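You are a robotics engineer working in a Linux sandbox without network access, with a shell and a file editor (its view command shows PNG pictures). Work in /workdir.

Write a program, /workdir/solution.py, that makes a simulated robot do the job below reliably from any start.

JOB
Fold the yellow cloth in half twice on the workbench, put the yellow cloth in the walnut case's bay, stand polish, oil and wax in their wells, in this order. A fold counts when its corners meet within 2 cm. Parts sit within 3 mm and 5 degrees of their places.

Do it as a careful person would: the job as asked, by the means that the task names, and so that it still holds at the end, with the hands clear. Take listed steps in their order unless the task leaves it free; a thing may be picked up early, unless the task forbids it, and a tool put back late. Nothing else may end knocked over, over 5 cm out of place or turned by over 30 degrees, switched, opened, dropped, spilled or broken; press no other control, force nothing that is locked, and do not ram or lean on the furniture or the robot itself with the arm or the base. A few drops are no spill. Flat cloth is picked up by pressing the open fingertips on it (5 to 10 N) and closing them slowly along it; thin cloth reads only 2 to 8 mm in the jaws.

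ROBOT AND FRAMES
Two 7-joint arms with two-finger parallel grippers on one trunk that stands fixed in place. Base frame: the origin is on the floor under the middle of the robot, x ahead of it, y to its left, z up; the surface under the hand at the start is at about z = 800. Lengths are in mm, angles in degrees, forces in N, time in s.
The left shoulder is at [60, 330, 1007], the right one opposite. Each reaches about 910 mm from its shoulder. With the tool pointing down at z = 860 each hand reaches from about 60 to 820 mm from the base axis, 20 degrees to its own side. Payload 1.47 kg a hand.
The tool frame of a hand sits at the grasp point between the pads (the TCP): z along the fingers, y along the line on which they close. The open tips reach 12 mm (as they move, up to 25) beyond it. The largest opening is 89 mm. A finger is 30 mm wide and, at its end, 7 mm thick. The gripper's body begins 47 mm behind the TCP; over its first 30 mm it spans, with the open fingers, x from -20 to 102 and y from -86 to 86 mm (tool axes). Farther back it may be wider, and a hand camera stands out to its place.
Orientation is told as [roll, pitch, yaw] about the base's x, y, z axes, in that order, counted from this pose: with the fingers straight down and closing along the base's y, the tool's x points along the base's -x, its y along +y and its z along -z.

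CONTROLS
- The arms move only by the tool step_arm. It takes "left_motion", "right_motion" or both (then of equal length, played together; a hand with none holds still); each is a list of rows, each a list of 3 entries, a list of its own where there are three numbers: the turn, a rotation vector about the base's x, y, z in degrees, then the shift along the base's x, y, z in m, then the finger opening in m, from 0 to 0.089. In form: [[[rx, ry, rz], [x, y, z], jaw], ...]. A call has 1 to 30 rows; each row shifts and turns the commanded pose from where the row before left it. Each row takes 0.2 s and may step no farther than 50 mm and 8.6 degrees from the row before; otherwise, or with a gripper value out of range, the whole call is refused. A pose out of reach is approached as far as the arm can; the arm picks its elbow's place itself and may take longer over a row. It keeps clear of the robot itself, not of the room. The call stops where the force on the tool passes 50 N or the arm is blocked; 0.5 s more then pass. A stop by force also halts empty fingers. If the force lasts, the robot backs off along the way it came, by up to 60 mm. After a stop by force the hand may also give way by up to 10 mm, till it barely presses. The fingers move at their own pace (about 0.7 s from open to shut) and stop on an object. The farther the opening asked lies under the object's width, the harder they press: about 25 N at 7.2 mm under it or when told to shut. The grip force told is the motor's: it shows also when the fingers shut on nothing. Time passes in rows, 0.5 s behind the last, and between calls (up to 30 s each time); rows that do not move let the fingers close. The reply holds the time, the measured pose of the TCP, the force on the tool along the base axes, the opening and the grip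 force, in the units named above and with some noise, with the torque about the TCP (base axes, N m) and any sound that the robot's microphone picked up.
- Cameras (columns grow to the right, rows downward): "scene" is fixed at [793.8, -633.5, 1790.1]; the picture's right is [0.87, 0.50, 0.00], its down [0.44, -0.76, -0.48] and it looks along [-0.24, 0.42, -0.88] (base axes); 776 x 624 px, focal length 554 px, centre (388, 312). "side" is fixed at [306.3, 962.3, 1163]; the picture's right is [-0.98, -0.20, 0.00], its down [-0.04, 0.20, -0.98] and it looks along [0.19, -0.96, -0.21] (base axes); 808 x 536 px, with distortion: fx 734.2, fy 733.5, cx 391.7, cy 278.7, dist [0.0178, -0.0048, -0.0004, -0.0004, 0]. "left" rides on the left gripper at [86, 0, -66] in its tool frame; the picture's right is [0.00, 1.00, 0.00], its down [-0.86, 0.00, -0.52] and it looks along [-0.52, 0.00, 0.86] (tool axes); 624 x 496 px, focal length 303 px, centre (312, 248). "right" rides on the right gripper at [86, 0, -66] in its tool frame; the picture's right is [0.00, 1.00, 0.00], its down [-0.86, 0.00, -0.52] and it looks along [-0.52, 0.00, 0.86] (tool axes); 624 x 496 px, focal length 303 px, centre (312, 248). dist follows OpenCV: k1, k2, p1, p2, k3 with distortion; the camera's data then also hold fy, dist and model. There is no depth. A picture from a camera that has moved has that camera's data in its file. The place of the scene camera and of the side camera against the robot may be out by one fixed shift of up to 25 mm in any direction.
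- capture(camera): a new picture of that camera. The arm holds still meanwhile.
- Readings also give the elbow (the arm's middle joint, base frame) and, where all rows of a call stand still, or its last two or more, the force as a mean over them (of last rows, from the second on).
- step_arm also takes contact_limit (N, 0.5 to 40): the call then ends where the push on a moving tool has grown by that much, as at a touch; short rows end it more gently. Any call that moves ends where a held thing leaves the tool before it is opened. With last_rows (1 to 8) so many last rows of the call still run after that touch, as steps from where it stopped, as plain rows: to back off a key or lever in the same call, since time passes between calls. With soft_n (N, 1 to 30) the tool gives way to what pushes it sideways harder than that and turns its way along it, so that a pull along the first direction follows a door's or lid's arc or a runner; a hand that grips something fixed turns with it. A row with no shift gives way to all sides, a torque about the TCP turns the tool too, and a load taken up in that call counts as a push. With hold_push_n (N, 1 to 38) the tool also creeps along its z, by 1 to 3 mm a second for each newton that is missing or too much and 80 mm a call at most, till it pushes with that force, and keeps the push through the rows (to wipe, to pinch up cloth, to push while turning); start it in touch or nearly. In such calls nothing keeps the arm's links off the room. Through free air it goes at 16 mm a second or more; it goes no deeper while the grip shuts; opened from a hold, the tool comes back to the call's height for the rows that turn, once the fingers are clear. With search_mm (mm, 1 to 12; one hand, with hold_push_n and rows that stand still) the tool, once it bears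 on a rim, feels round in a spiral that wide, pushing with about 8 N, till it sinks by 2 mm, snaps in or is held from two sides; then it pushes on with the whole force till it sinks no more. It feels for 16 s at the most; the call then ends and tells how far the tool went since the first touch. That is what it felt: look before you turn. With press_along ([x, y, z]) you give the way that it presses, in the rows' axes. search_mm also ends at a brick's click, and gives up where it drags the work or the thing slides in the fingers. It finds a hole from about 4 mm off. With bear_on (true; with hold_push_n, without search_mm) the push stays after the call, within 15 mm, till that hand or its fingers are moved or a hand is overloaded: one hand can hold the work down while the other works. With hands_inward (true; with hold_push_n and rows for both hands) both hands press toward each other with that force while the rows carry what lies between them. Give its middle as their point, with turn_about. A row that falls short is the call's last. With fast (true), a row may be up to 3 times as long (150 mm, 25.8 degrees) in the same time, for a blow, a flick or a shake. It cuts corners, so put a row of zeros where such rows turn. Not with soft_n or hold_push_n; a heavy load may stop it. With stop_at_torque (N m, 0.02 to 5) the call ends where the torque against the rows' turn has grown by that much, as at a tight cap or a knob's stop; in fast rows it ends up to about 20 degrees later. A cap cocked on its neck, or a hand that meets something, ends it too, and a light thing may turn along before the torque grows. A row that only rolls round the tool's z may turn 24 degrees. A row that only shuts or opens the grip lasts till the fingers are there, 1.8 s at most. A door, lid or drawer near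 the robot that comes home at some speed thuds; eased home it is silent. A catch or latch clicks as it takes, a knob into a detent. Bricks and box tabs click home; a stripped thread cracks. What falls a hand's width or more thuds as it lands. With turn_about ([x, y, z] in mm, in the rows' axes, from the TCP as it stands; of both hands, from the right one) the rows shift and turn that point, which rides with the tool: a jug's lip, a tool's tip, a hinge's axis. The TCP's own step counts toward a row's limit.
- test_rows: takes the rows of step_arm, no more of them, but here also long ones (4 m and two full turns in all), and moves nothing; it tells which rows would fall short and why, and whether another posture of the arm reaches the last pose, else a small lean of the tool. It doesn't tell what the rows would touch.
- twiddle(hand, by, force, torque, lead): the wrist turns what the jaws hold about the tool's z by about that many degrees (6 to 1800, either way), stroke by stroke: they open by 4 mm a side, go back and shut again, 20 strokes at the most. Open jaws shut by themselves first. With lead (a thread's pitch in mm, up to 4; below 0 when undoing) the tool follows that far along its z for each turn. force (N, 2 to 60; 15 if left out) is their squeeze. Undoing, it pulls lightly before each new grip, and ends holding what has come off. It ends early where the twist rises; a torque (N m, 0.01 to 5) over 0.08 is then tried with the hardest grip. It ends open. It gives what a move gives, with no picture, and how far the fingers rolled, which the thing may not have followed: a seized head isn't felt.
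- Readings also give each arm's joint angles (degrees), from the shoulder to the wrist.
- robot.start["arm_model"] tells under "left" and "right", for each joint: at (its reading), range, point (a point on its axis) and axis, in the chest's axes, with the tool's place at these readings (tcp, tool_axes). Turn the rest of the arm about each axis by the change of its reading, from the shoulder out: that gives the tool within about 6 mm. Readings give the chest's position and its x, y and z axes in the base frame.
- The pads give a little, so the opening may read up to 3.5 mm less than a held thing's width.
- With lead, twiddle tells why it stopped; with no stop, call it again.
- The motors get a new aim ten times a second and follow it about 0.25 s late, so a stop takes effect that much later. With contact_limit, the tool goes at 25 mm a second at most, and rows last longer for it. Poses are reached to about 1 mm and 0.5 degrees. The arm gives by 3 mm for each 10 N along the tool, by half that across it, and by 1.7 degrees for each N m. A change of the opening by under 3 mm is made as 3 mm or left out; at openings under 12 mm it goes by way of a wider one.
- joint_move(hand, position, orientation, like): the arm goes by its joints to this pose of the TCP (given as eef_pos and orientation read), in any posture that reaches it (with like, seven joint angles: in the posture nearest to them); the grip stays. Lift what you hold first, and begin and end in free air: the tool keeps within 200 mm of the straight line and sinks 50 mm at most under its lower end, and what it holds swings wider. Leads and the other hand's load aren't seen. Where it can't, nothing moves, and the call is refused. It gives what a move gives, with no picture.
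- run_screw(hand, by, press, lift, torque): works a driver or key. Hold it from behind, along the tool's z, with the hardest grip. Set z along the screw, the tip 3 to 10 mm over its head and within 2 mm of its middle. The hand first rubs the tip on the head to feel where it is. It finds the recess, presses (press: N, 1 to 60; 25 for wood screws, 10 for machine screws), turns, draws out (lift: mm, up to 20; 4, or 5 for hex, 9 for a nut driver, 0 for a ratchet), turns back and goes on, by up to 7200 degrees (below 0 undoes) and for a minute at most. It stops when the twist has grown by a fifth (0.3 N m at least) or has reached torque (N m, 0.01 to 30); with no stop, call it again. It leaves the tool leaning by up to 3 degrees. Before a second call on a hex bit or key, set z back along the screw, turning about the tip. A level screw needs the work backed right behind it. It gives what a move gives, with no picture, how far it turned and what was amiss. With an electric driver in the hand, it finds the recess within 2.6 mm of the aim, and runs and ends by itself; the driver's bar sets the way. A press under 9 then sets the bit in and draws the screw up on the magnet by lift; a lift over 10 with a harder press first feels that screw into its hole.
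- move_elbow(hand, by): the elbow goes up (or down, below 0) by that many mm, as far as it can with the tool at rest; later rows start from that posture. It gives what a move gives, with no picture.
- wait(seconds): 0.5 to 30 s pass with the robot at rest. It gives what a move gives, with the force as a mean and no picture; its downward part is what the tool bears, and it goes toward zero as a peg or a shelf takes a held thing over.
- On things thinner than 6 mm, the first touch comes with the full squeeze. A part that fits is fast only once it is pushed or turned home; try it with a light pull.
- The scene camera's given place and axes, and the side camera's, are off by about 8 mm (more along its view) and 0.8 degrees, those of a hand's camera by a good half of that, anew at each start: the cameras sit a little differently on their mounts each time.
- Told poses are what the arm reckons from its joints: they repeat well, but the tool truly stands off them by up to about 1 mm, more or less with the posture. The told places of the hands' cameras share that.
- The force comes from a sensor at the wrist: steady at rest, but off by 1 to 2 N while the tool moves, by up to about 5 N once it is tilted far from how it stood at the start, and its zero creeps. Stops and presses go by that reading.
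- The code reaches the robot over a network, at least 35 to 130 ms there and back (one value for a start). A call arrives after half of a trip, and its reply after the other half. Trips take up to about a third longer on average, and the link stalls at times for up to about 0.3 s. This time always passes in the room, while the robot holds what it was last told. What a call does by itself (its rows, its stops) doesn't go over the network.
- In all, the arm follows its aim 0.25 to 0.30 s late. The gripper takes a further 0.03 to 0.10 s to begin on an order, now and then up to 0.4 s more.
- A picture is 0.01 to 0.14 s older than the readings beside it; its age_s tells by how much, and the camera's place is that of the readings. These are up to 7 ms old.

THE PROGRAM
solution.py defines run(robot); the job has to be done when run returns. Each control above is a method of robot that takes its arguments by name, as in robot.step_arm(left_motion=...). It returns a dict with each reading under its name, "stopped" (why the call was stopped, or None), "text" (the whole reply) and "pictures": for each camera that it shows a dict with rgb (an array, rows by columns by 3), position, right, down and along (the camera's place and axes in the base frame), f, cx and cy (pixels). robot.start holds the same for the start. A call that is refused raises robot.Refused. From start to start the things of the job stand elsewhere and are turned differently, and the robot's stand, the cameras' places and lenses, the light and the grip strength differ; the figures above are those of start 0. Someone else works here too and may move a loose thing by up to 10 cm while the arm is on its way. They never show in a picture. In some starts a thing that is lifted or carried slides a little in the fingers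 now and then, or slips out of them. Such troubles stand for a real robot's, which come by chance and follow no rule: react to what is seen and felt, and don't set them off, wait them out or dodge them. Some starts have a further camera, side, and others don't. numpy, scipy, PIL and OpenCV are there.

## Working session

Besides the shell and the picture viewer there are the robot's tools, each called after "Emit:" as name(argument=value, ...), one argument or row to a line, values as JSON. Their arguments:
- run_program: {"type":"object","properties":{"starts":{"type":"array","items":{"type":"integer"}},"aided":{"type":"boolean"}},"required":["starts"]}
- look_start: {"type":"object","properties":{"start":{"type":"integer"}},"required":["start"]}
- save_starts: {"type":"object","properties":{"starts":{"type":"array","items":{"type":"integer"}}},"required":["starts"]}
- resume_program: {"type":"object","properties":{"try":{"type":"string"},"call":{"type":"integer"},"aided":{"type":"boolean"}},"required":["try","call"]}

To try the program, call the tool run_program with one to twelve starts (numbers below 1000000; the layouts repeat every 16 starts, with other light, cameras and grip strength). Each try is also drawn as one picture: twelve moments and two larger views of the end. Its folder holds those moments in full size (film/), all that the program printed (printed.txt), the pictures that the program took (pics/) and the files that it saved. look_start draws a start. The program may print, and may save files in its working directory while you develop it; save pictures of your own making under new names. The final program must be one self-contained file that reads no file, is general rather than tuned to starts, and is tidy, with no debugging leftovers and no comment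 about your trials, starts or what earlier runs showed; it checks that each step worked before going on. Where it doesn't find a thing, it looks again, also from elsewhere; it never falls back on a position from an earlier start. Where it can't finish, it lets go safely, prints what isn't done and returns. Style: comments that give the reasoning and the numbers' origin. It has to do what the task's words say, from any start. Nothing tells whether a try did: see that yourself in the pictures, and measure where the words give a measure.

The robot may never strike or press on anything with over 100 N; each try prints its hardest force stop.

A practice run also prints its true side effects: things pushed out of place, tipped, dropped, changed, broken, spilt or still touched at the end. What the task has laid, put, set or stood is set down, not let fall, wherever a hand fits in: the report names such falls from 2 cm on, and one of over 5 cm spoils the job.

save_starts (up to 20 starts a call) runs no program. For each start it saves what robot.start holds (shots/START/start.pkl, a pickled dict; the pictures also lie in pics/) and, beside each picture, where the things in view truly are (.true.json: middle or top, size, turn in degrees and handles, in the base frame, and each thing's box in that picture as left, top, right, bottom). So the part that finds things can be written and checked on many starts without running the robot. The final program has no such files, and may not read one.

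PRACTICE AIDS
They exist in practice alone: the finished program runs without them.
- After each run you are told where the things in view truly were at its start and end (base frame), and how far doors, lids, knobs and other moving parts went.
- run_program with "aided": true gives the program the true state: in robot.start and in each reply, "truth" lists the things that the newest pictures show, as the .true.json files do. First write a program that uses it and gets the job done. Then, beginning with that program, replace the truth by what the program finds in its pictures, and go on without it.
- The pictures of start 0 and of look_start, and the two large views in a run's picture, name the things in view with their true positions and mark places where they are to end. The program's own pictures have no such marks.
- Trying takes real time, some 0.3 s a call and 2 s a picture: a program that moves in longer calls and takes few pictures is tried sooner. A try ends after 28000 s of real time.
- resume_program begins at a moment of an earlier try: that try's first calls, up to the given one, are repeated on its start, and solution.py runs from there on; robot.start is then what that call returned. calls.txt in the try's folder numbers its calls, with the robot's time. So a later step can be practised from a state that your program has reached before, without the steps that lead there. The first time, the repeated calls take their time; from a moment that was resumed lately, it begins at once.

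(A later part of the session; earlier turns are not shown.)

Emit:
run_program(
  starts=[172,173,174,175,176,177,178,179,180,181,182,183],
  aided=true,
)

```text
start 172: the program ran to its end; ended at 503 s after 217 calls; force stops 0; side effects: none; picture: runs/049_start172/film.png
truly, at the start (base frame, mm): yellow cloth middle [585.0, 186.0, 826.0], its own corners [[636.0, 189.0, 801.0], [589.0, 273.0, 801.0], [632.0, 197.0, 840.0], [557.0, 75.0, 805.0]], 20% lying open; workbench top [460.0, -130.0, 802.0], turned -90.0 degrees; walnut case's bay top [570.0, -317.0, 812.0], turned -91.0 degrees; walnut case middle [570.0, -357.0, 818.0], turned -91.0 degrees; guitar polish bottle middle [641.0, -553.0, 854.0], turned -87.0 degrees; fretboard oil bottle middle [566.0, -552.0, 846.0], turned -84.0 degrees; fret wax tin middle [491.0, -551.0, 822.0], turned -91.0 degrees; black neck bolt middle [747.0, -19.0, 840.0], turned -99.0 degrees; mahogany trial block middle [747.0, -19.0, 818.0], turned -99.0 degrees; left bench drawer middle [422.0, 100.0, 678.0], slid to 0.0 (shut 0.0, open 340.0); cardboard sheet middle [632.0, -278.0, 802.0], turned -90.0 degrees; sanding block middle [770.0, 220.0, 815.0], turned -10.0 degrees; pencil middle [770.0, -189.0, 808.0], turned -83.0 degrees
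truly, at the end (base frame, mm): yellow cloth middle [336.0, -3.0, 802.0], its own corners [[268.0, 151.0, 801.0], [264.0, 131.0, 801.0], [293.0, -164.0, 803.0], [252.0, -131.0, 801.0]], 52% lying open; workbench top [460.0, -130.0, 802.0], turned -90.0 degrees; walnut case's bay top [571.0, -317.0, 812.0], turned -91.0 degrees; walnut case middle [570.0, -357.0, 818.0], turned -91.0 degrees; guitar polish bottle middle [641.0, -553.0, 854.0], turned -87.0 degrees; fretboard oil bottle middle [566.0, -552.0, 846.0], turned -84.0 degrees; fret wax tin middle [491.0, -551.0, 822.0], turned -91.0 degrees; vise jaw middle [208.0, 480.0, 858.0], slid to 80.0 (shut 0.0, open 90.0); vise handle middle [121.0, 480.0, 840.0], turned to 7200.0 degrees (shut 0.0, open 8100.0); finishing oil bottle middle [620.0, 570.0, 874.0], turned -80.0 degrees
truly, parts that move: left bench drawer slides from 0 (shut) to 340 (open) mm: 0 at the start, 0 to 0 on the way, 0 at the end; vise jaw slides from 0 (shut) to 90 (open) mm: 80 at the start, 80 to 80 on the way, 80 at the end; vise handle turns from 0 (shut) to 8100 (open) degrees: 7200 at the start, 7200 to 7200 on the way, 7200 at the end; right bench drawer slides from 0 (shut) to 340 (open) mm: 0 at the start, 0 to 0 on the way, 0 at the end

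start 173: the program ran to its end; ended at 502 s after 205 calls; force stops 0; side effects: none; picture: runs/049_start173/film.png
truly, at the start (base frame, mm): yellow cloth middle [637.0, 355.0, 818.0], its own corners [[681.0, 365.0, 801.0], [628.0, 442.0, 801.0], [701.0, 376.0, 816.0], [593.0, 258.0, 805.0]], 19% lying open; workbench top [510.0, 20.0, 802.0], turned -90.0 degrees; walnut case's bay top [615.0, -166.0, 812.0], turned -93.0 degrees; walnut case middle [613.0, -206.0, 818.0], turned -93.0 degrees; guitar polish bottle middle [675.0, -405.0, 854.0], turned -90.0 degrees; fretboard oil bottle middle [600.0, -401.0, 846.0], turned -87.0 degrees; fret wax tin middle [525.0, -396.0, 822.0], turned -93.0 degrees; plywood board middle [678.0, -751.0, 977.0], turned -91.0 degrees; drill chuck middle [700.0, -750.0, 1132.0], turned to -0.2 degrees (shut 0.0, open 360.0); grip mat middle [685.0, -765.0, 972.0], its own corners [[552.0, -560.0, 972.0], [552.0, -961.0, 972.0], [760.0, -974.0, 972.0], [850.0, -560.0, 972.0]], 100% lying open; black neck bolt middle [804.0, 124.0, 840.0], turned -101.0 degrees; cardboard sheet middle [678.0, -130.0, 802.0], turned -93.0 degrees; drill press table middle [695.0, -757.0, 954.0], slid to 0.0 (shut 0.0, open 40.0); drill quill middle [700.0, -750.0, 1240.0], slid to 48.6 (shut 0.0, open 60.0); mahogany trial block middle [804.0, 124.0, 818.0], turned -101.0 degrees
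truly, at the end (base frame, mm): yellow cloth middle [465.0, 162.0, 803.0], its own corners [[597.0, 9.0, 805.0], [322.0, 44.0, 801.0], [331.0, 313.0, 805.0], [621.0, 298.0, 804.0]], 97% lying open; workbench top [510.0, 20.0, 802.0], turned -90.0 degrees; walnut case's bay top [615.0, -166.0, 812.0], turned -93.0 degrees; walnut case middle [613.0, -206.0, 818.0], turned -93.0 degrees; guitar polish bottle middle [675.0, -405.0, 854.0], turned -90.0 degrees; fretboard oil bottle middle [600.0, -401.0, 846.0], turned -87.0 degrees; fret wax tin middle [525.0, -396.0, 822.0], turned -93.0 degrees; vise jaw middle [258.0, 630.0, 858.0], slid to 80.0 (shut 0.0, open 90.0); vise handle middle [171.0, 630.0, 840.0], turned to 7200.0 degrees (shut 0.0, open 8100.0); oil bottle cap middle [670.0, 720.0, 943.0], turned -80.0 degrees
truly, parts that move: drill chuck turns from 0 (shut) to 360 (open) degrees: -0.2 at the start, -0.2 to -0.2 on the way, -0.2 at the end; drill press table slides from 0 (shut) to 40 (open) mm: 0 at the start, 0 to 0 on the way, 0 at the end; drill quill slides from 0 (shut) to 60 (open) mm: 48.6 at the start, 48.6 to 48.6 on the way, 48.6 at the end; vise jaw slides from 0 (shut) to 90 (open) mm: 80 at the start, 80 to 80 on the way, 80 at the end; vise handle turns from 0 (shut) to 8100 (open) degrees: 7200 at the start, 7200 to 7200 on the way, 7200 at the end

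start 174: the program ran to its end; ended at 484 s after 203 calls; force stops 0; side effects: none; picture: runs/049_start174/film.png
truly, at the start (base frame, mm): yellow cloth middle [618.0, 313.0, 825.0], its own corners [[671.0, 320.0, 801.0], [614.0, 402.0, 801.0], [674.0, 351.0, 827.0], [574.0, 215.0, 806.0]], 19% lying open; workbench top [510.0, 20.0, 802.0], turned -90.0 degrees; walnut case's bay top [604.0, -192.0, 812.0], turned -93.0 degrees; walnut case middle [602.0, -232.0, 818.0], turned -93.0 degrees; guitar polish bottle middle [666.0, -430.0, 854.0], turned -89.0 degrees; fretboard oil bottle middle [592.0, -427.0, 846.0], turned -86.0 degrees; fret wax tin middle [517.0, -424.0, 822.0], turned -93.0 degrees; cardboard sheet middle [667.0, -155.0, 802.0], turned -92.0 degrees; steel threaded insert middle [748.0, -289.0, 810.0], turned -73.0 degrees; right bench drawer middle [471.0, -330.0, 678.0], slid to 0.0 (shut 0.0, open 340.0)
truly, at the end (base frame, mm): yellow cloth middle [481.0, 141.0, 804.0], its own corners [[361.0, 301.0, 801.0], [610.0, 240.0, 807.0], [598.0, -22.0, 805.0], [331.0, 21.0, 817.0]], 91% lying open; workbench top [510.0, 20.0, 802.0], turned -90.0 degrees; walnut case's bay top [605.0, -192.0, 812.0], turned -93.0 degrees; walnut case middle [603.0, -232.0, 818.0], turned -93.0 degrees; guitar polish bottle middle [667.0, -430.0, 854.0], turned -89.0 degrees; fretboard oil bottle middle [592.0, -427.0, 846.0], turned -86.0 degrees; fret wax tin middle [517.0, -424.0, 822.0], turned -93.0 degrees; vise jaw middle [258.0, 630.0, 858.0], slid to 80.0 (shut 0.0, open 90.0); vise handle middle [171.0, 630.0, 840.0], turned to 7200.0 degrees (shut 0.0, open 8100.0)
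truly, parts that move: right bench drawer slides from 0 (shut) to 340 (open) mm: 0 at the start, 0 to 0 on the way, 0 at the end; left bench drawer slides from 0 (shut) to 340 (open) mm: 0 at the start, 0 to 0 on the way, 0 at the end; vise jaw slides from 0 (shut) to 90 (open) mm: 80 at the start, 80 to 80 on the way, 80 at the end; vise handle turns from 0 (shut) to 8100 (open) degrees: 7200 at the start, 7200 to 7200 on the way, 7200 at the end

start 175: the program ran to its end; ended at 514 s after 234 calls; force stops 0; side effects: none; picture: runs/049_start175/film.png
truly, at the start (base frame, mm): yellow cloth middle [593.0, 286.0, 818.0], its own corners [[627.0, 301.0, 801.0], [558.0, 373.0, 801.0], [647.0, 325.0, 804.0], [567.0, 175.0, 808.0]], 20% lying open; workbench top [460.0, -30.0, 802.0], turned -90.0 degrees; walnut case's bay top [558.0, -211.0, 812.0], turned -92.0 degrees; walnut case middle [557.0, -251.0, 818.0], turned -92.0 degrees; guitar polish bottle middle [625.0, -448.0, 854.0], turned -88.0 degrees; fretboard oil bottle middle [550.0, -446.0, 846.0], turned -85.0 degrees; fret wax tin middle [475.0, -444.0, 822.0], turned -92.0 degrees; cardboard sheet middle [620.0, -173.0, 802.0], turned -91.0 degrees; left bench drawer middle [422.0, 200.0, 678.0], slid to 0.0 (shut 0.0, open 340.0); black neck bolt middle [739.0, 84.0, 840.0], turned -100.0 degrees; mahogany trial block middle [739.0, 84.0, 818.0], turned -100.0 degrees
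truly, at the end (base frame, mm): yellow cloth middle [361.0, 127.0, 816.0], its own corners [[348.0, 97.0, 801.0], [389.0, -32.0, 801.0], [320.0, 20.0, 808.0], [297.0, 285.0, 801.0]], 40% lying open; workbench top [460.0, -30.0, 802.0], turned -90.0 degrees; walnut case's bay top [560.0, -212.0, 812.0], turned -92.0 degrees; walnut case middle [559.0, -252.0, 818.0], turned -92.0 degrees; guitar polish bottle middle [625.0, -448.0, 854.0], turned -88.0 degrees; fretboard oil bottle middle [550.0, -446.0, 846.0], turned -85.0 degrees; fret wax tin middle [475.0, -444.0, 822.0], turned -92.0 degrees; vise jaw middle [208.0, 580.0, 858.0], slid to 80.0 (shut 0.0, open 90.0); vise handle middle [121.0, 580.0, 840.0], turned to 7200.0 degrees (shut 0.0, open 8100.0); oil bottle cap middle [620.0, 670.0, 943.0], turned -80.0 degrees; finishing oil bottle middle [620.0, 670.0, 874.0], turned -80.0 degrees
truly, parts that move: left bench drawer slides from 0 (shut) to 340 (open) mm: 0 at the start, 0 to 0 on the way, 0 at the end; right bench drawer slides from 0 (shut) to 340 (open) mm: 0 at the start, 0 to 0 on the way, 0 at the end; vise jaw slides from 0 (shut) to 90 (open) mm: 80 at the start, 80 to 80 on the way, 80 at the end; vise handle turns from 0 (shut) to 8100 (open) degrees: 7200 at the start, 7200 to 7200 on the way, 7200 at the end

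start 176: the program ran to its end; ended at 488 s after 209 calls; force stops 2, the hardest at 50 N; side effects: none; picture: runs/049_start176/film.png
truly, at the start (base frame, mm): yellow cloth middle [577.0, 200.0, 822.0], its own corners [[623.0, 234.0, 801.0], [542.0, 296.0, 801.0], [626.0, 258.0, 815.0], [552.0, 113.0, 805.0]], 21% lying open; workbench top [460.0, -80.0, 802.0], turned -90.0 degrees; walnut case's bay top [559.0, -274.0, 812.0], turned -92.0 degrees; walnut case middle [558.0, -314.0, 818.0], turned -92.0 degrees; guitar polish bottle middle [623.0, -512.0, 854.0], turned -89.0 degrees; fretboard oil bottle middle [548.0, -509.0, 846.0], turned -86.0 degrees; fret wax tin middle [473.0, -506.0, 822.0], turned -92.0 degrees; cardboard sheet middle [622.0, -237.0, 802.0], turned -92.0 degrees; steel threaded insert middle [704.0, -370.0, 810.0], turned -72.0 degrees; long hex key middle [699.0, -506.0, 814.0], turned -14.0 degrees
truly, at the end (base frame, mm): yellow cloth middle [376.0, 33.0, 804.0], its own corners [[495.0, -114.0, 824.0], [496.0, 138.0, 804.0], [253.0, 181.0, 801.0], [268.0, -97.0, 801.0]], 79% lying open; workbench top [460.0, -80.0, 802.0], turned -90.0 degrees; walnut case's bay top [559.0, -274.0, 812.0], turned -92.0 degrees; walnut case middle [558.0, -314.0, 818.0], turned -92.0 degrees; guitar polish bottle middle [623.0, -512.0, 854.0], turned -89.0 degrees; fretboard oil bottle middle [548.0, -509.0, 846.0], turned -86.0 degrees; fret wax tin middle [473.0, -506.0, 822.0], turned -92.0 degrees; vise jaw middle [208.0, 530.0, 858.0], slid to 80.0 (shut 0.0, open 90.0); vise handle middle [121.0, 530.0, 840.0], turned to 7200.0 degrees (shut 0.0, open 8100.0); oil bottle cap middle [620.0, 620.0, 943.0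], turned -80.0 degrees; finishing oil bottle middle [620.0, 620.0, 874.0], turned -80.0 degrees
truly, parts that move: vise jaw slides from 0 (shut) to 90 (open) mm: 80 at the start, 80 to 80 on the way, 80 at the end; vise handle turns from 0 (shut) to 8100 (open) degrees: 7200 at the start, 7200 to 7200 on the way, 7200 at the end

start 177: the program ran to its end; ended at 500 s after 210 calls; force stops 0; side effects: none; picture: runs/049_start177/film.png
truly, at the start (base frame, mm): yellow cloth middle [592.0, 291.0, 824.0], its own corners [[634.0, 300.0, 801.0], [585.0, 385.0, 801.0], [659.0, 342.0, 801.0], [552.0, 189.0, 804.0]], 22% lying open; workbench top [460.0, -30.0, 802.0], turned -90.0 degrees; walnut case's bay top [563.0, -225.0, 812.0], turned -93.0 degrees; walnut case middle [561.0, -265.0, 818.0], turned -93.0 degrees; guitar polish bottle middle [625.0, -463.0, 854.0], turned -89.0 degrees; fretboard oil bottle middle [550.0, -459.0, 846.0], turned -86.0 degrees; fret wax tin middle [475.0, -456.0, 822.0], turned -93.0 degrees; long hex key middle [701.0, -457.0, 814.0], turned -15.0 degrees; black neck bolt middle [749.0, 67.0, 840.0], turned -101.0 degrees; steel threaded insert middle [706.0, -321.0, 810.0], turned -73.0 degrees; right bench drawer middle [421.0, -380.0, 678.0], slid to 0.0 (shut 0.0, open 340.0); cardboard sheet middle [625.0, -187.0, 802.0], turned -92.0 degrees; mahogany trial block middle [749.0, 67.0, 818.0], turned -101.0 degrees; brass threaded insert middle [740.0, -238.0, 810.0], turned -73.0 degrees; pencil middle [766.0, -104.0, 808.0], turned -85.0 degrees; plywood board middle [628.0, -801.0, 977.0], turned -91.0 degrees
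truly, at the end (base frame, mm): yellow cloth middle [338.0, 3.0, 802.0], its own corners [[278.0, 158.0, 801.0], [268.0, 143.0, 801.0], [268.0, -146.0, 802.0], [267.0, -137.0, 801.0]], 51% lying open; workbench top [460.0, -30.0, 802.0], turned -90.0 degrees; walnut case's bay top [564.0, -225.0, 812.0], turned -93.0 degrees; walnut case middle [562.0, -265.0, 818.0], turned -93.0 degrees; guitar polish bottle middle [626.0, -464.0, 854.0], turned -89.0 degrees; fretboard oil bottle middle [551.0, -460.0, 846.0], turned -86.0 degrees; fret wax tin middle [476.0, -456.0, 822.0], turned -93.0 degrees; vise jaw middle [208.0, 580.0, 858.0], slid to 80.0 (shut 0.0, open 90.0); vise handle middle [121.0, 580.0, 840.0], turned to 7200.0 degrees (shut 0.0, open 8100.0); left bench drawer middle [422.0, 200.0, 678.0], slid to 0.0 (shut 0.0, open 340.0)
truly, parts that move: right bench drawer slides from 0 (shut) to 340 (open) mm: 0 at the start, 0 to 0 on the way, 0 at the end; left bench drawer slides from 0 (shut) to 340 (open) mm: 0 at the start, 0 to 0 on the way, 0 at the end; vise jaw slides from 0 (shut) to 90 (open) mm: 80 at the start, 80 to 80 on the way, 80 at the end; vise handle turns from 0 (shut) to 8100 (open) degrees: 7200 at the start, 7200 to 7200 on the way, 7200 at the end

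start 178: the program ran to its end; ended at 519 s after 213 calls; force stops 0; side effects: none; picture: runs/049_start178/film.png
truly, at the start (base frame, mm): yellow cloth middle [652.0, 329.0, 820.0], its own corners [[688.0, 338.0, 801.0], [626.0, 420.0, 801.0], [705.0, 352.0, 801.0], [667.0, 214.0, 805.0]], 21% lying open; workbench top [510.0, 20.0, 802.0], turned -90.0 degrees; walnut case's bay top [622.0, -185.0, 812.0], turned -91.0 degrees; walnut case middle [621.0, -225.0, 818.0], turned -91.0 degrees; guitar polish bottle middle [691.0, -420.0, 854.0], turned -87.0 degrees; fretboard oil bottle middle [616.0, -419.0, 846.0], turned -84.0 degrees; fret wax tin middle [541.0, -418.0, 822.0], turned -91.0 degrees; plywood board middle [678.0, -751.0, 977.0], turned -91.0 degrees; grip mat middle [685.0, -765.0, 972.0], its own corners [[552.0, -560.0, 972.0], [552.0, -961.0, 972.0], [760.0, -974.0, 972.0], [850.0, -560.0, 972.0]], 100% lying open; drill chuck middle [700.0, -750.0, 1132.0], turned to -0.2 degrees (shut 0.0, open 360.0); drill press table middle [695.0, -757.0, 954.0], slid to 0.0 (shut 0.0, open 40.0); drill quill middle [700.0, -750.0, 1240.0], slid to 48.6 (shut 0.0, open 60.0)
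truly, at the end (base frame, mm): yellow cloth middle [374.0, -22.0, 809.0], its own corners [[317.0, 49.0, 801.0], [316.0, 73.0, 810.0], [271.0, 19.0, 802.0], [276.0, -102.0, 801.0]], 33% lying open; workbench top [510.0, 20.0, 802.0], turned -90.0 degrees; walnut case's bay top [622.0, -184.0, 812.0], turned -91.0 degrees; walnut case middle [622.0, -224.0, 818.0], turned -91.0 degrees; guitar polish bottle middle [692.0, -421.0, 854.0], turned -87.0 degrees; fretboard oil bottle middle [617.0, -419.0, 846.0], turned -84.0 degrees; fret wax tin middle [542.0, -418.0, 822.0], turned -91.0 degrees; vise jaw middle [258.0, 630.0, 858.0], slid to 80.0 (shut 0.0, open 90.0); left bench drawer middle [472.0, 250.0, 678.0], slid to 0.0 (shut 0.0, open 340.0); vise handle middle [171.0, 630.0, 840.0], turned to 7200.0 degrees (shut 0.0, open 8100.0)
truly, parts that move: drill chuck turns from 0 (shut) to 360 (open) degrees: -0.2 at the start, -0.2 to -0.2 on the way, -0.2 at the end; drill press table slides from 0 (shut) to 40 (open) mm: 0 at the start, 0 to 0 on the way, 0 at the end; drill quill slides from 0 (shut) to 60 (open) mm: 48.6 at the start, 48.6 to 48.6 on the way, 48.6 at the end; left bench drawer slides from 0 (shut) to 340 (open) mm: 0 at the start, 0 to 0 on the way, 0 at the end; right bench drawer slides from 0 (shut) to 340 (open) mm: 0 at the start, 0 to 0 on the way, 0 at the end; vise jaw slides from 0 (shut) to 90 (open) mm: 80 at the start, 80 to 80 on the way, 80 at the end; vise handle turns from 0 (shut) to 8100 (open) degrees: 7200 at the start, 7200 to 7200 on the way, 7200 at the end

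start 179: the program ran to its end; ended at 488 s after 218 calls; force stops 0; side effects: none; picture: runs/049_start179/film.png
truly, at the start (base frame, mm): yellow cloth middle [605.0, 319.0, 820.0], its own corners [[644.0, 340.0, 801.0], [573.0, 413.0, 801.0], [623.0, 360.0, 827.0], [622.0, 197.0, 804.0]], 23% lying open; workbench top [460.0, 20.0, 802.0], turned -90.0 degrees; walnut case's bay top [579.0, -184.0, 812.0], turned -90.0 degrees; walnut case middle [579.0, -224.0, 818.0], turned -90.0 degrees; guitar polish bottle middle [653.0, -419.0, 854.0], turned -86.0 degrees; fretboard oil bottle middle [578.0, -420.0, 846.0], turned -83.0 degrees; fret wax tin middle [503.0, -420.0, 822.0], turned -90.0 degrees; drill chuck middle [650.0, -750.0, 1132.0], turned to -0.2 degrees (shut 0.0, open 360.0); drill quill middle [650.0, -750.0, 1240.0], slid to 48.6 (shut 0.0, open 60.0); plywood board middle [628.0, -751.0, 977.0], turned -91.0 degrees; grip mat middle [635.0, -765.0, 972.0], its own corners [[502.0, -560.0, 972.0], [502.0, -961.0, 972.0], [710.0, -974.0, 972.0], [800.0, -560.0, 972.0]], 100% lying open; drill press table middle [645.0, -756.0, 954.0], slid to 0.0 (shut 0.0, open 40.0)
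truly, at the end (base frame, mm): yellow cloth middle [394.0, 144.0, 803.0], its own corners [[248.0, 2.0, 801.0], [255.0, 237.0, 803.0], [536.0, 235.0, 811.0], [536.0, 5.0, 814.0]], 86% lying open; workbench top [460.0, 20.0, 802.0], turned -90.0 degrees; walnut case's bay top [579.0, -185.0, 812.0], turned -90.0 degrees; walnut case middle [580.0, -225.0, 818.0], turned -90.0 degrees; guitar polish bottle middle [654.0, -419.0, 854.0], turned -86.0 degrees; fretboard oil bottle middle [579.0, -420.0, 846.0], turned -83.0 degrees; fret wax tin middle [504.0, -420.0, 822.0], turned -90.0 degrees; vise jaw middle [208.0, 630.0, 858.0], slid to 80.0 (shut 0.0, open 90.0); vise handle middle [121.0, 630.0, 840.0], turned to 7200.0 degrees (shut 0.0, open 8100.0); oil bottle cap middle [620.0, 720.0, 943.0], turned -80.0 degrees; finishing oil bottle middle [620.0, 720.0, 874.0], turned -80.0 degrees
truly, parts that move: drill chuck turns from 0 (shut) to 360 (open) degrees: -0.2 at the start, -0.2 to -0.2 on the way, -0.2 at the end; drill quill slides from 0 (shut) to 60 (open) mm: 48.6 at the start, 48.6 to 48.6 on the way, 48.6 at the end; drill press table slides from 0 (shut) to 40 (open) mm: 0 at the start, 0 to 0 on the way, 0 at the end; vise jaw slides from 0 (shut) to 90 (open) mm: 80 at the start, 80 to 80 on the way, 80 at the end; vise handle turns from 0 (shut) to 8100 (open) degrees: 7200 at the start, 7200 to 7200 on the way, 7200 at the end

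start 180: the program ran to its end; ended at 512 s after 254 calls; force stops 0; side effects: none; picture: runs/049_start180/film.png
truly, at the start (base frame, mm): yellow cloth middle [609.0, 487.0, 821.0], its own corners [[653.0, 499.0, 801.0], [614.0, 611.0, 801.0], [661.0, 513.0, 827.0], [551.0, 401.0, 801.0]], 21% lying open; workbench top [510.0, 170.0, 802.0], turned -90.0 degrees; walnut case's bay top [617.0, -36.0, 812.0], turned -89.0 degrees; walnut case middle [618.0, -76.0, 818.0], turned -89.0 degrees; guitar polish bottle middle [695.0, -270.0, 854.0], turned -85.0 degrees; fretboard oil bottle middle [620.0, -271.0, 846.0], turned -82.0 degrees; fret wax tin middle [545.0, -273.0, 822.0], turned -89.0 degrees; plywood board middle [678.0, -601.0, 977.0], turned -91.0 degrees; drill chuck middle [700.0, -600.0, 1132.0], turned to -0.2 degrees (shut 0.0, open 360.0); grip mat middle [685.0, -615.0, 972.0], its own corners [[552.0, -410.0, 972.0], [552.0, -811.0, 972.0], [760.0, -824.0, 972.0], [850.0, -410.0, 972.0]], 100% lying open; drill press table middle [695.0, -607.0, 954.0], slid to 0.0 (shut 0.0, open 40.0); drill quill middle [700.0, -600.0, 1240.0], slid to 48.6 (shut 0.0, open 60.0); guitar neck middle [702.0, -863.0, 996.0], turned -90.0 degrees
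truly, at the end (base frame, mm): yellow cloth middle [617.0, -34.0, 815.0], its own corners [[544.0, 30.0, 819.0], [543.0, 33.0, 820.0], [545.0, 32.0, 813.0], [547.0, 34.0, 813.0]], 25% lying open; workbench top [510.0, 170.0, 802.0], turned -90.0 degrees; walnut case's bay top [617.0, -36.0, 812.0], turned -89.0 degrees; walnut case middle [618.0, -76.0, 818.0], turned -89.0 degrees; guitar polish bottle middle [687.0, -174.0, 862.0], turned -85.0 degrees; fretboard oil bottle middle [629.0, -175.0, 854.0], turned -83.0 degrees; fret wax tin middle [559.0, -176.0, 830.0], turned 91.0 degrees; cardboard sheet middle [679.0, 2.0, 802.0], turned -89.0 degrees; steel threaded insert middle [768.0, -126.0, 810.0], turned -69.0 degrees; long hex key middle [771.0, -262.0, 814.0], turned -11.0 degrees; brass threaded insert middle [797.0, -41.0, 810.0], turned -69.0 degrees
truly, parts that move: drill chuck turns from 0 (shut) to 360 (open) degrees: -0.2 at the start, -0.2 to -0.2 on the way, -0.2 at the end; drill press table slides from 0 (shut) to 40 (open) mm: 0 at the start, 0 to 0 on the way, 0 at the end; drill quill slides from 0 (shut) to 60 (open) mm: 48.6 at the start, 48.6 to 48.6 on the way, 48.6 at the end; right bench drawer slides from 0 (shut) to 340 (open) mm: 0 at the start, 0 to 0 on the way, 0 at the end; left bench drawer slides from 0 (shut) to 340 (open) mm: 0 at the start, 0 to 0 on the way, 0 at the end; vise jaw slides from 0 (shut) to 90 (open) mm: 80 at the start, 80 to 80 on the way, 80 at the end; vise handle turns from 0 (shut) to 8100 (open) degrees: 7200 at the start, 7200 to 7200 on the way, 7200 at the end

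start 181: the program ran to its end; ended at 481 s after 212 calls; force stops 0; side effects: none; picture: runs/049_start181/film.png
truly, at the start (base frame, mm): yellow cloth middle [668.0, 200.0, 817.0], its own corners [[698.0, 209.0, 801.0], [650.0, 285.0, 801.0], [712.0, 264.0, 805.0], [630.0, 133.0, 811.0]], 22% lying open; workbench top [510.0, -130.0, 802.0], turned -90.0 degrees; walnut case's bay top [622.0, -310.0, 812.0], turned -91.0 degrees; walnut case middle [621.0, -350.0, 818.0], turned -91.0 degrees; guitar polish bottle middle [693.0, -546.0, 854.0], turned -87.0 degrees; fretboard oil bottle middle [618.0, -545.0, 846.0], turned -84.0 degrees; fret wax tin middle [543.0, -544.0, 822.0], turned -91.0 degrees; right bench drawer middle [472.0, -480.0, 678.0], slid to 0.0 (shut 0.0, open 340.0); cardboard sheet middle [683.0, -271.0, 802.0], turned -90.0 degrees; black neck bolt middle [797.0, -12.0, 840.0], turned -99.0 degrees; steel threaded insert middle [769.0, -401.0, 810.0], turned -71.0 degrees; left bench drawer middle [472.0, 100.0, 678.0], slid to 0.0 (shut 0.0, open 340.0); mahogany trial block middle [797.0, -12.0, 818.0], turned -99.0 degrees
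truly, at the end (base frame, mm): yellow cloth middle [440.0, 6.0, 803.0], its own corners [[589.0, 148.0, 801.0], [584.0, -139.0, 804.0], [295.0, -137.0, 801.0], [314.0, 133.0, 830.0]], 97% lying open; workbench top [510.0, -130.0, 802.0], turned -90.0 degrees; walnut case's bay top [622.0, -310.0, 812.0], turned -91.0 degrees; walnut case middle [622.0, -350.0, 818.0], turned -91.0 degrees; guitar polish bottle middle [693.0, -546.0, 854.0], turned -87.0 degrees; fretboard oil bottle middle [618.0, -545.0, 846.0], turned -84.0 degrees; fret wax tin middle [543.0, -544.0, 822.0], turned -91.0 degrees; vise jaw middle [258.0, 480.0, 858.0], slid to 80.0 (shut 0.0, open 90.0); vise handle middle [171.0, 480.0, 840.0], turned to 7200.0 degrees (shut 0.0, open 8100.0); oil bottle cap middle [670.0, 570.0, 943.0], turned -80.0 degrees
truly, parts that move: right bench drawer slides from 0 (shut) to 340 (open) mm: 0 at the start, 0 to 0 on the way, 0 at the end; left bench drawer slides from 0 (shut) to 340 (open) mm: 0 at the start, 0 to 0 on the way, 0 at the end; vise jaw slides from 0 (shut) to 90 (open) mm: 80 at the start, 80 to 80 on the way, 80 at the end; vise handle turns from 0 (shut) to 8100 (open) degrees: 7200 at the start, 7200 to 7200 on the way, 7200 at the end

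start 182: the program ran to its end; ended at 481 s after 208 calls; force stops 0; side effects: none; picture: runs/049_start182/film.png
truly, at the start (base frame, mm): yellow cloth middle [651.0, 343.0, 819.0], its own corners [[699.0, 365.0, 801.0], [617.0, 427.0, 801.0], [708.0, 338.0, 812.0], [635.0, 221.0, 805.0]], 21% lying open; workbench top [510.0, 20.0, 802.0], turned -90.0 degrees; walnut case's bay top [614.0, -183.0, 812.0], turned -90.0 degrees; walnut case middle [614.0, -223.0, 818.0], turned -90.0 degrees; guitar polish bottle middle [688.0, -417.0, 854.0], turned -86.0 degrees; fretboard oil bottle middle [613.0, -418.0, 846.0], turned -83.0 degrees; fret wax tin middle [538.0, -418.0, 822.0], turned -90.0 degrees; plywood board middle [678.0, -751.0, 977.0], turned -91.0 degrees; grip mat middle [685.0, -765.0, 972.0], its own corners [[552.0, -560.0, 972.0], [552.0, -961.0, 972.0], [760.0, -974.0, 972.0], [850.0, -560.0, 972.0]], 100% lying open; drill chuck middle [700.0, -750.0, 1132.0], turned to -0.2 degrees (shut 0.0, open 360.0); drill press table middle [695.0, -757.0, 954.0], slid to 0.0 (shut 0.0, open 40.0); drill quill middle [700.0, -750.0, 1240.0], slid to 48.6 (shut 0.0, open 60.0)
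truly, at the end (base frame, mm): yellow cloth middle [373.0, -15.0, 806.0], its own corners [[319.0, 73.0, 802.0], [266.0, -12.0, 803.0], [271.0, -44.0, 807.0], [317.0, 70.0, 803.0]], 30% lying open; workbench top [510.0, 20.0, 802.0], turned -90.0 degrees; walnut case's bay top [614.0, -183.0, 812.0], turned -90.0 degrees; walnut case middle [614.0, -223.0, 818.0], turned -90.0 degrees; guitar polish bottle middle [688.0, -417.0, 854.0], turned -86.0 degrees; fretboard oil bottle middle [613.0, -418.0, 846.0], turned -83.0 degrees; fret wax tin middle [538.0, -418.0, 822.0], turned -90.0 degrees; vise jaw middle [258.0, 630.0, 858.0], slid to 80.0 (shut 0.0, open 90.0); vise handle middle [171.0, 630.0, 840.0], turned to 7200.0 degrees (shut 0.0, open 8100.0); left bench drawer middle [472.0, 250.0, 678.0], slid to 0.0 (shut 0.0, open 340.0)
truly, parts that move: drill chuck turns from 0 (shut) to 360 (open) degrees: -0.2 at the start, -0.2 to -0.2 on the way, -0.2 at the end; drill press table slides from 0 (shut) to 40 (open) mm: 0 at the start, 0 to 0 on the way, 0 at the end; drill quill slides from 0 (shut) to 60 (open) mm: 48.6 at the start, 48.6 to 48.6 on the way, 48.6 at the end; left bench drawer slides from 0 (shut) to 340 (open) mm: 0 at the start, 0 to 0 on the way, 0 at the end; right bench drawer slides from 0 (shut) to 340 (open) mm: 0 at the start, 0 to 0 on the way, 0 at the end; vise jaw slides from 0 (shut) to 90 (open) mm: 80 at the start, 80 to 80 on the way, 80 at the end; vise handle turns from 0 (shut) to 8100 (open) degrees: 7200 at the start, 7200 to 7200 on the way, 7200 at the end

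start 183: the program ran to its end; ended at 485 s after 208 calls; force stops 0; side effects: none; picture: runs/049_start183/film.png
truly, at the start (base frame, mm): yellow cloth middle [602.0, 224.0, 819.0], its own corners [[644.0, 247.0, 801.0], [580.0, 339.0, 801.0], [634.0, 304.0, 816.0], [589.0, 79.0, 804.0]], 26% lying open; workbench top [510.0, -80.0, 802.0], turned -90.0 degrees; walnut case's bay top [617.0, -268.0, 812.0], turned -91.0 degrees; walnut case middle [617.0, -308.0, 818.0], turned -91.0 degrees; guitar polish bottle middle [687.0, -504.0, 854.0], turned -87.0 degrees; fretboard oil bottle middle [612.0, -503.0, 846.0], turned -84.0 degrees; fret wax tin middle [537.0, -502.0, 822.0], turned -91.0 degrees; right bench drawer middle [471.0, -430.0, 678.0], slid to 0.0 (shut 0.0, open 340.0); long hex key middle [763.0, -496.0, 814.0], turned -13.0 degrees; cardboard sheet middle [679.0, -229.0, 802.0], turned -90.0 degrees
truly, at the end (base frame, mm): yellow cloth middle [493.0, 73.0, 804.0], its own corners [[619.0, -88.0, 804.0], [635.0, 171.0, 801.0], [375.0, 243.0, 801.0], [327.0, -47.0, 803.0]], 93% lying open; workbench top [510.0, -80.0, 802.0], turned -90.0 degrees; walnut case's bay top [618.0, -268.0, 812.0], turned -91.0 degrees; walnut case middle [617.0, -308.0, 818.0], turned -91.0 degrees; guitar polish bottle middle [687.0, -504.0, 854.0], turned -87.0 degrees; fretboard oil bottle middle [612.0, -503.0, 846.0], turned -84.0 degrees; fret wax tin middle [537.0, -502.0, 822.0], turned -91.0 degrees; vise jaw middle [258.0, 530.0, 858.0], slid to 80.0 (shut 0.0, open 90.0); vise handle middle [171.0, 530.0, 840.0], turned to 7200.0 degrees (shut 0.0, open 8100.0); oil bottle cap middle [670.0, 620.0, 943.0], turned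 -80.0 degrees
truly, parts that move: right bench drawer slides from 0 (shut) to 340 (open) mm: 0 at the start, 0 to 0 on the way, 0 at the end; vise jaw slides from 0 (shut) to 90 (open) mm: 80 at the start, 80 to 80 on the way, 80 at the end; left bench drawer slides from 0 (shut) to 340 (open) mm: 0 at the start, 0 to 0 on the way, 0 at the end; vise handle turns from 0 (shut) to 8100 (open) degrees: 7200 at the start, 7200 to 7200 on the way, 7200 at the end
```

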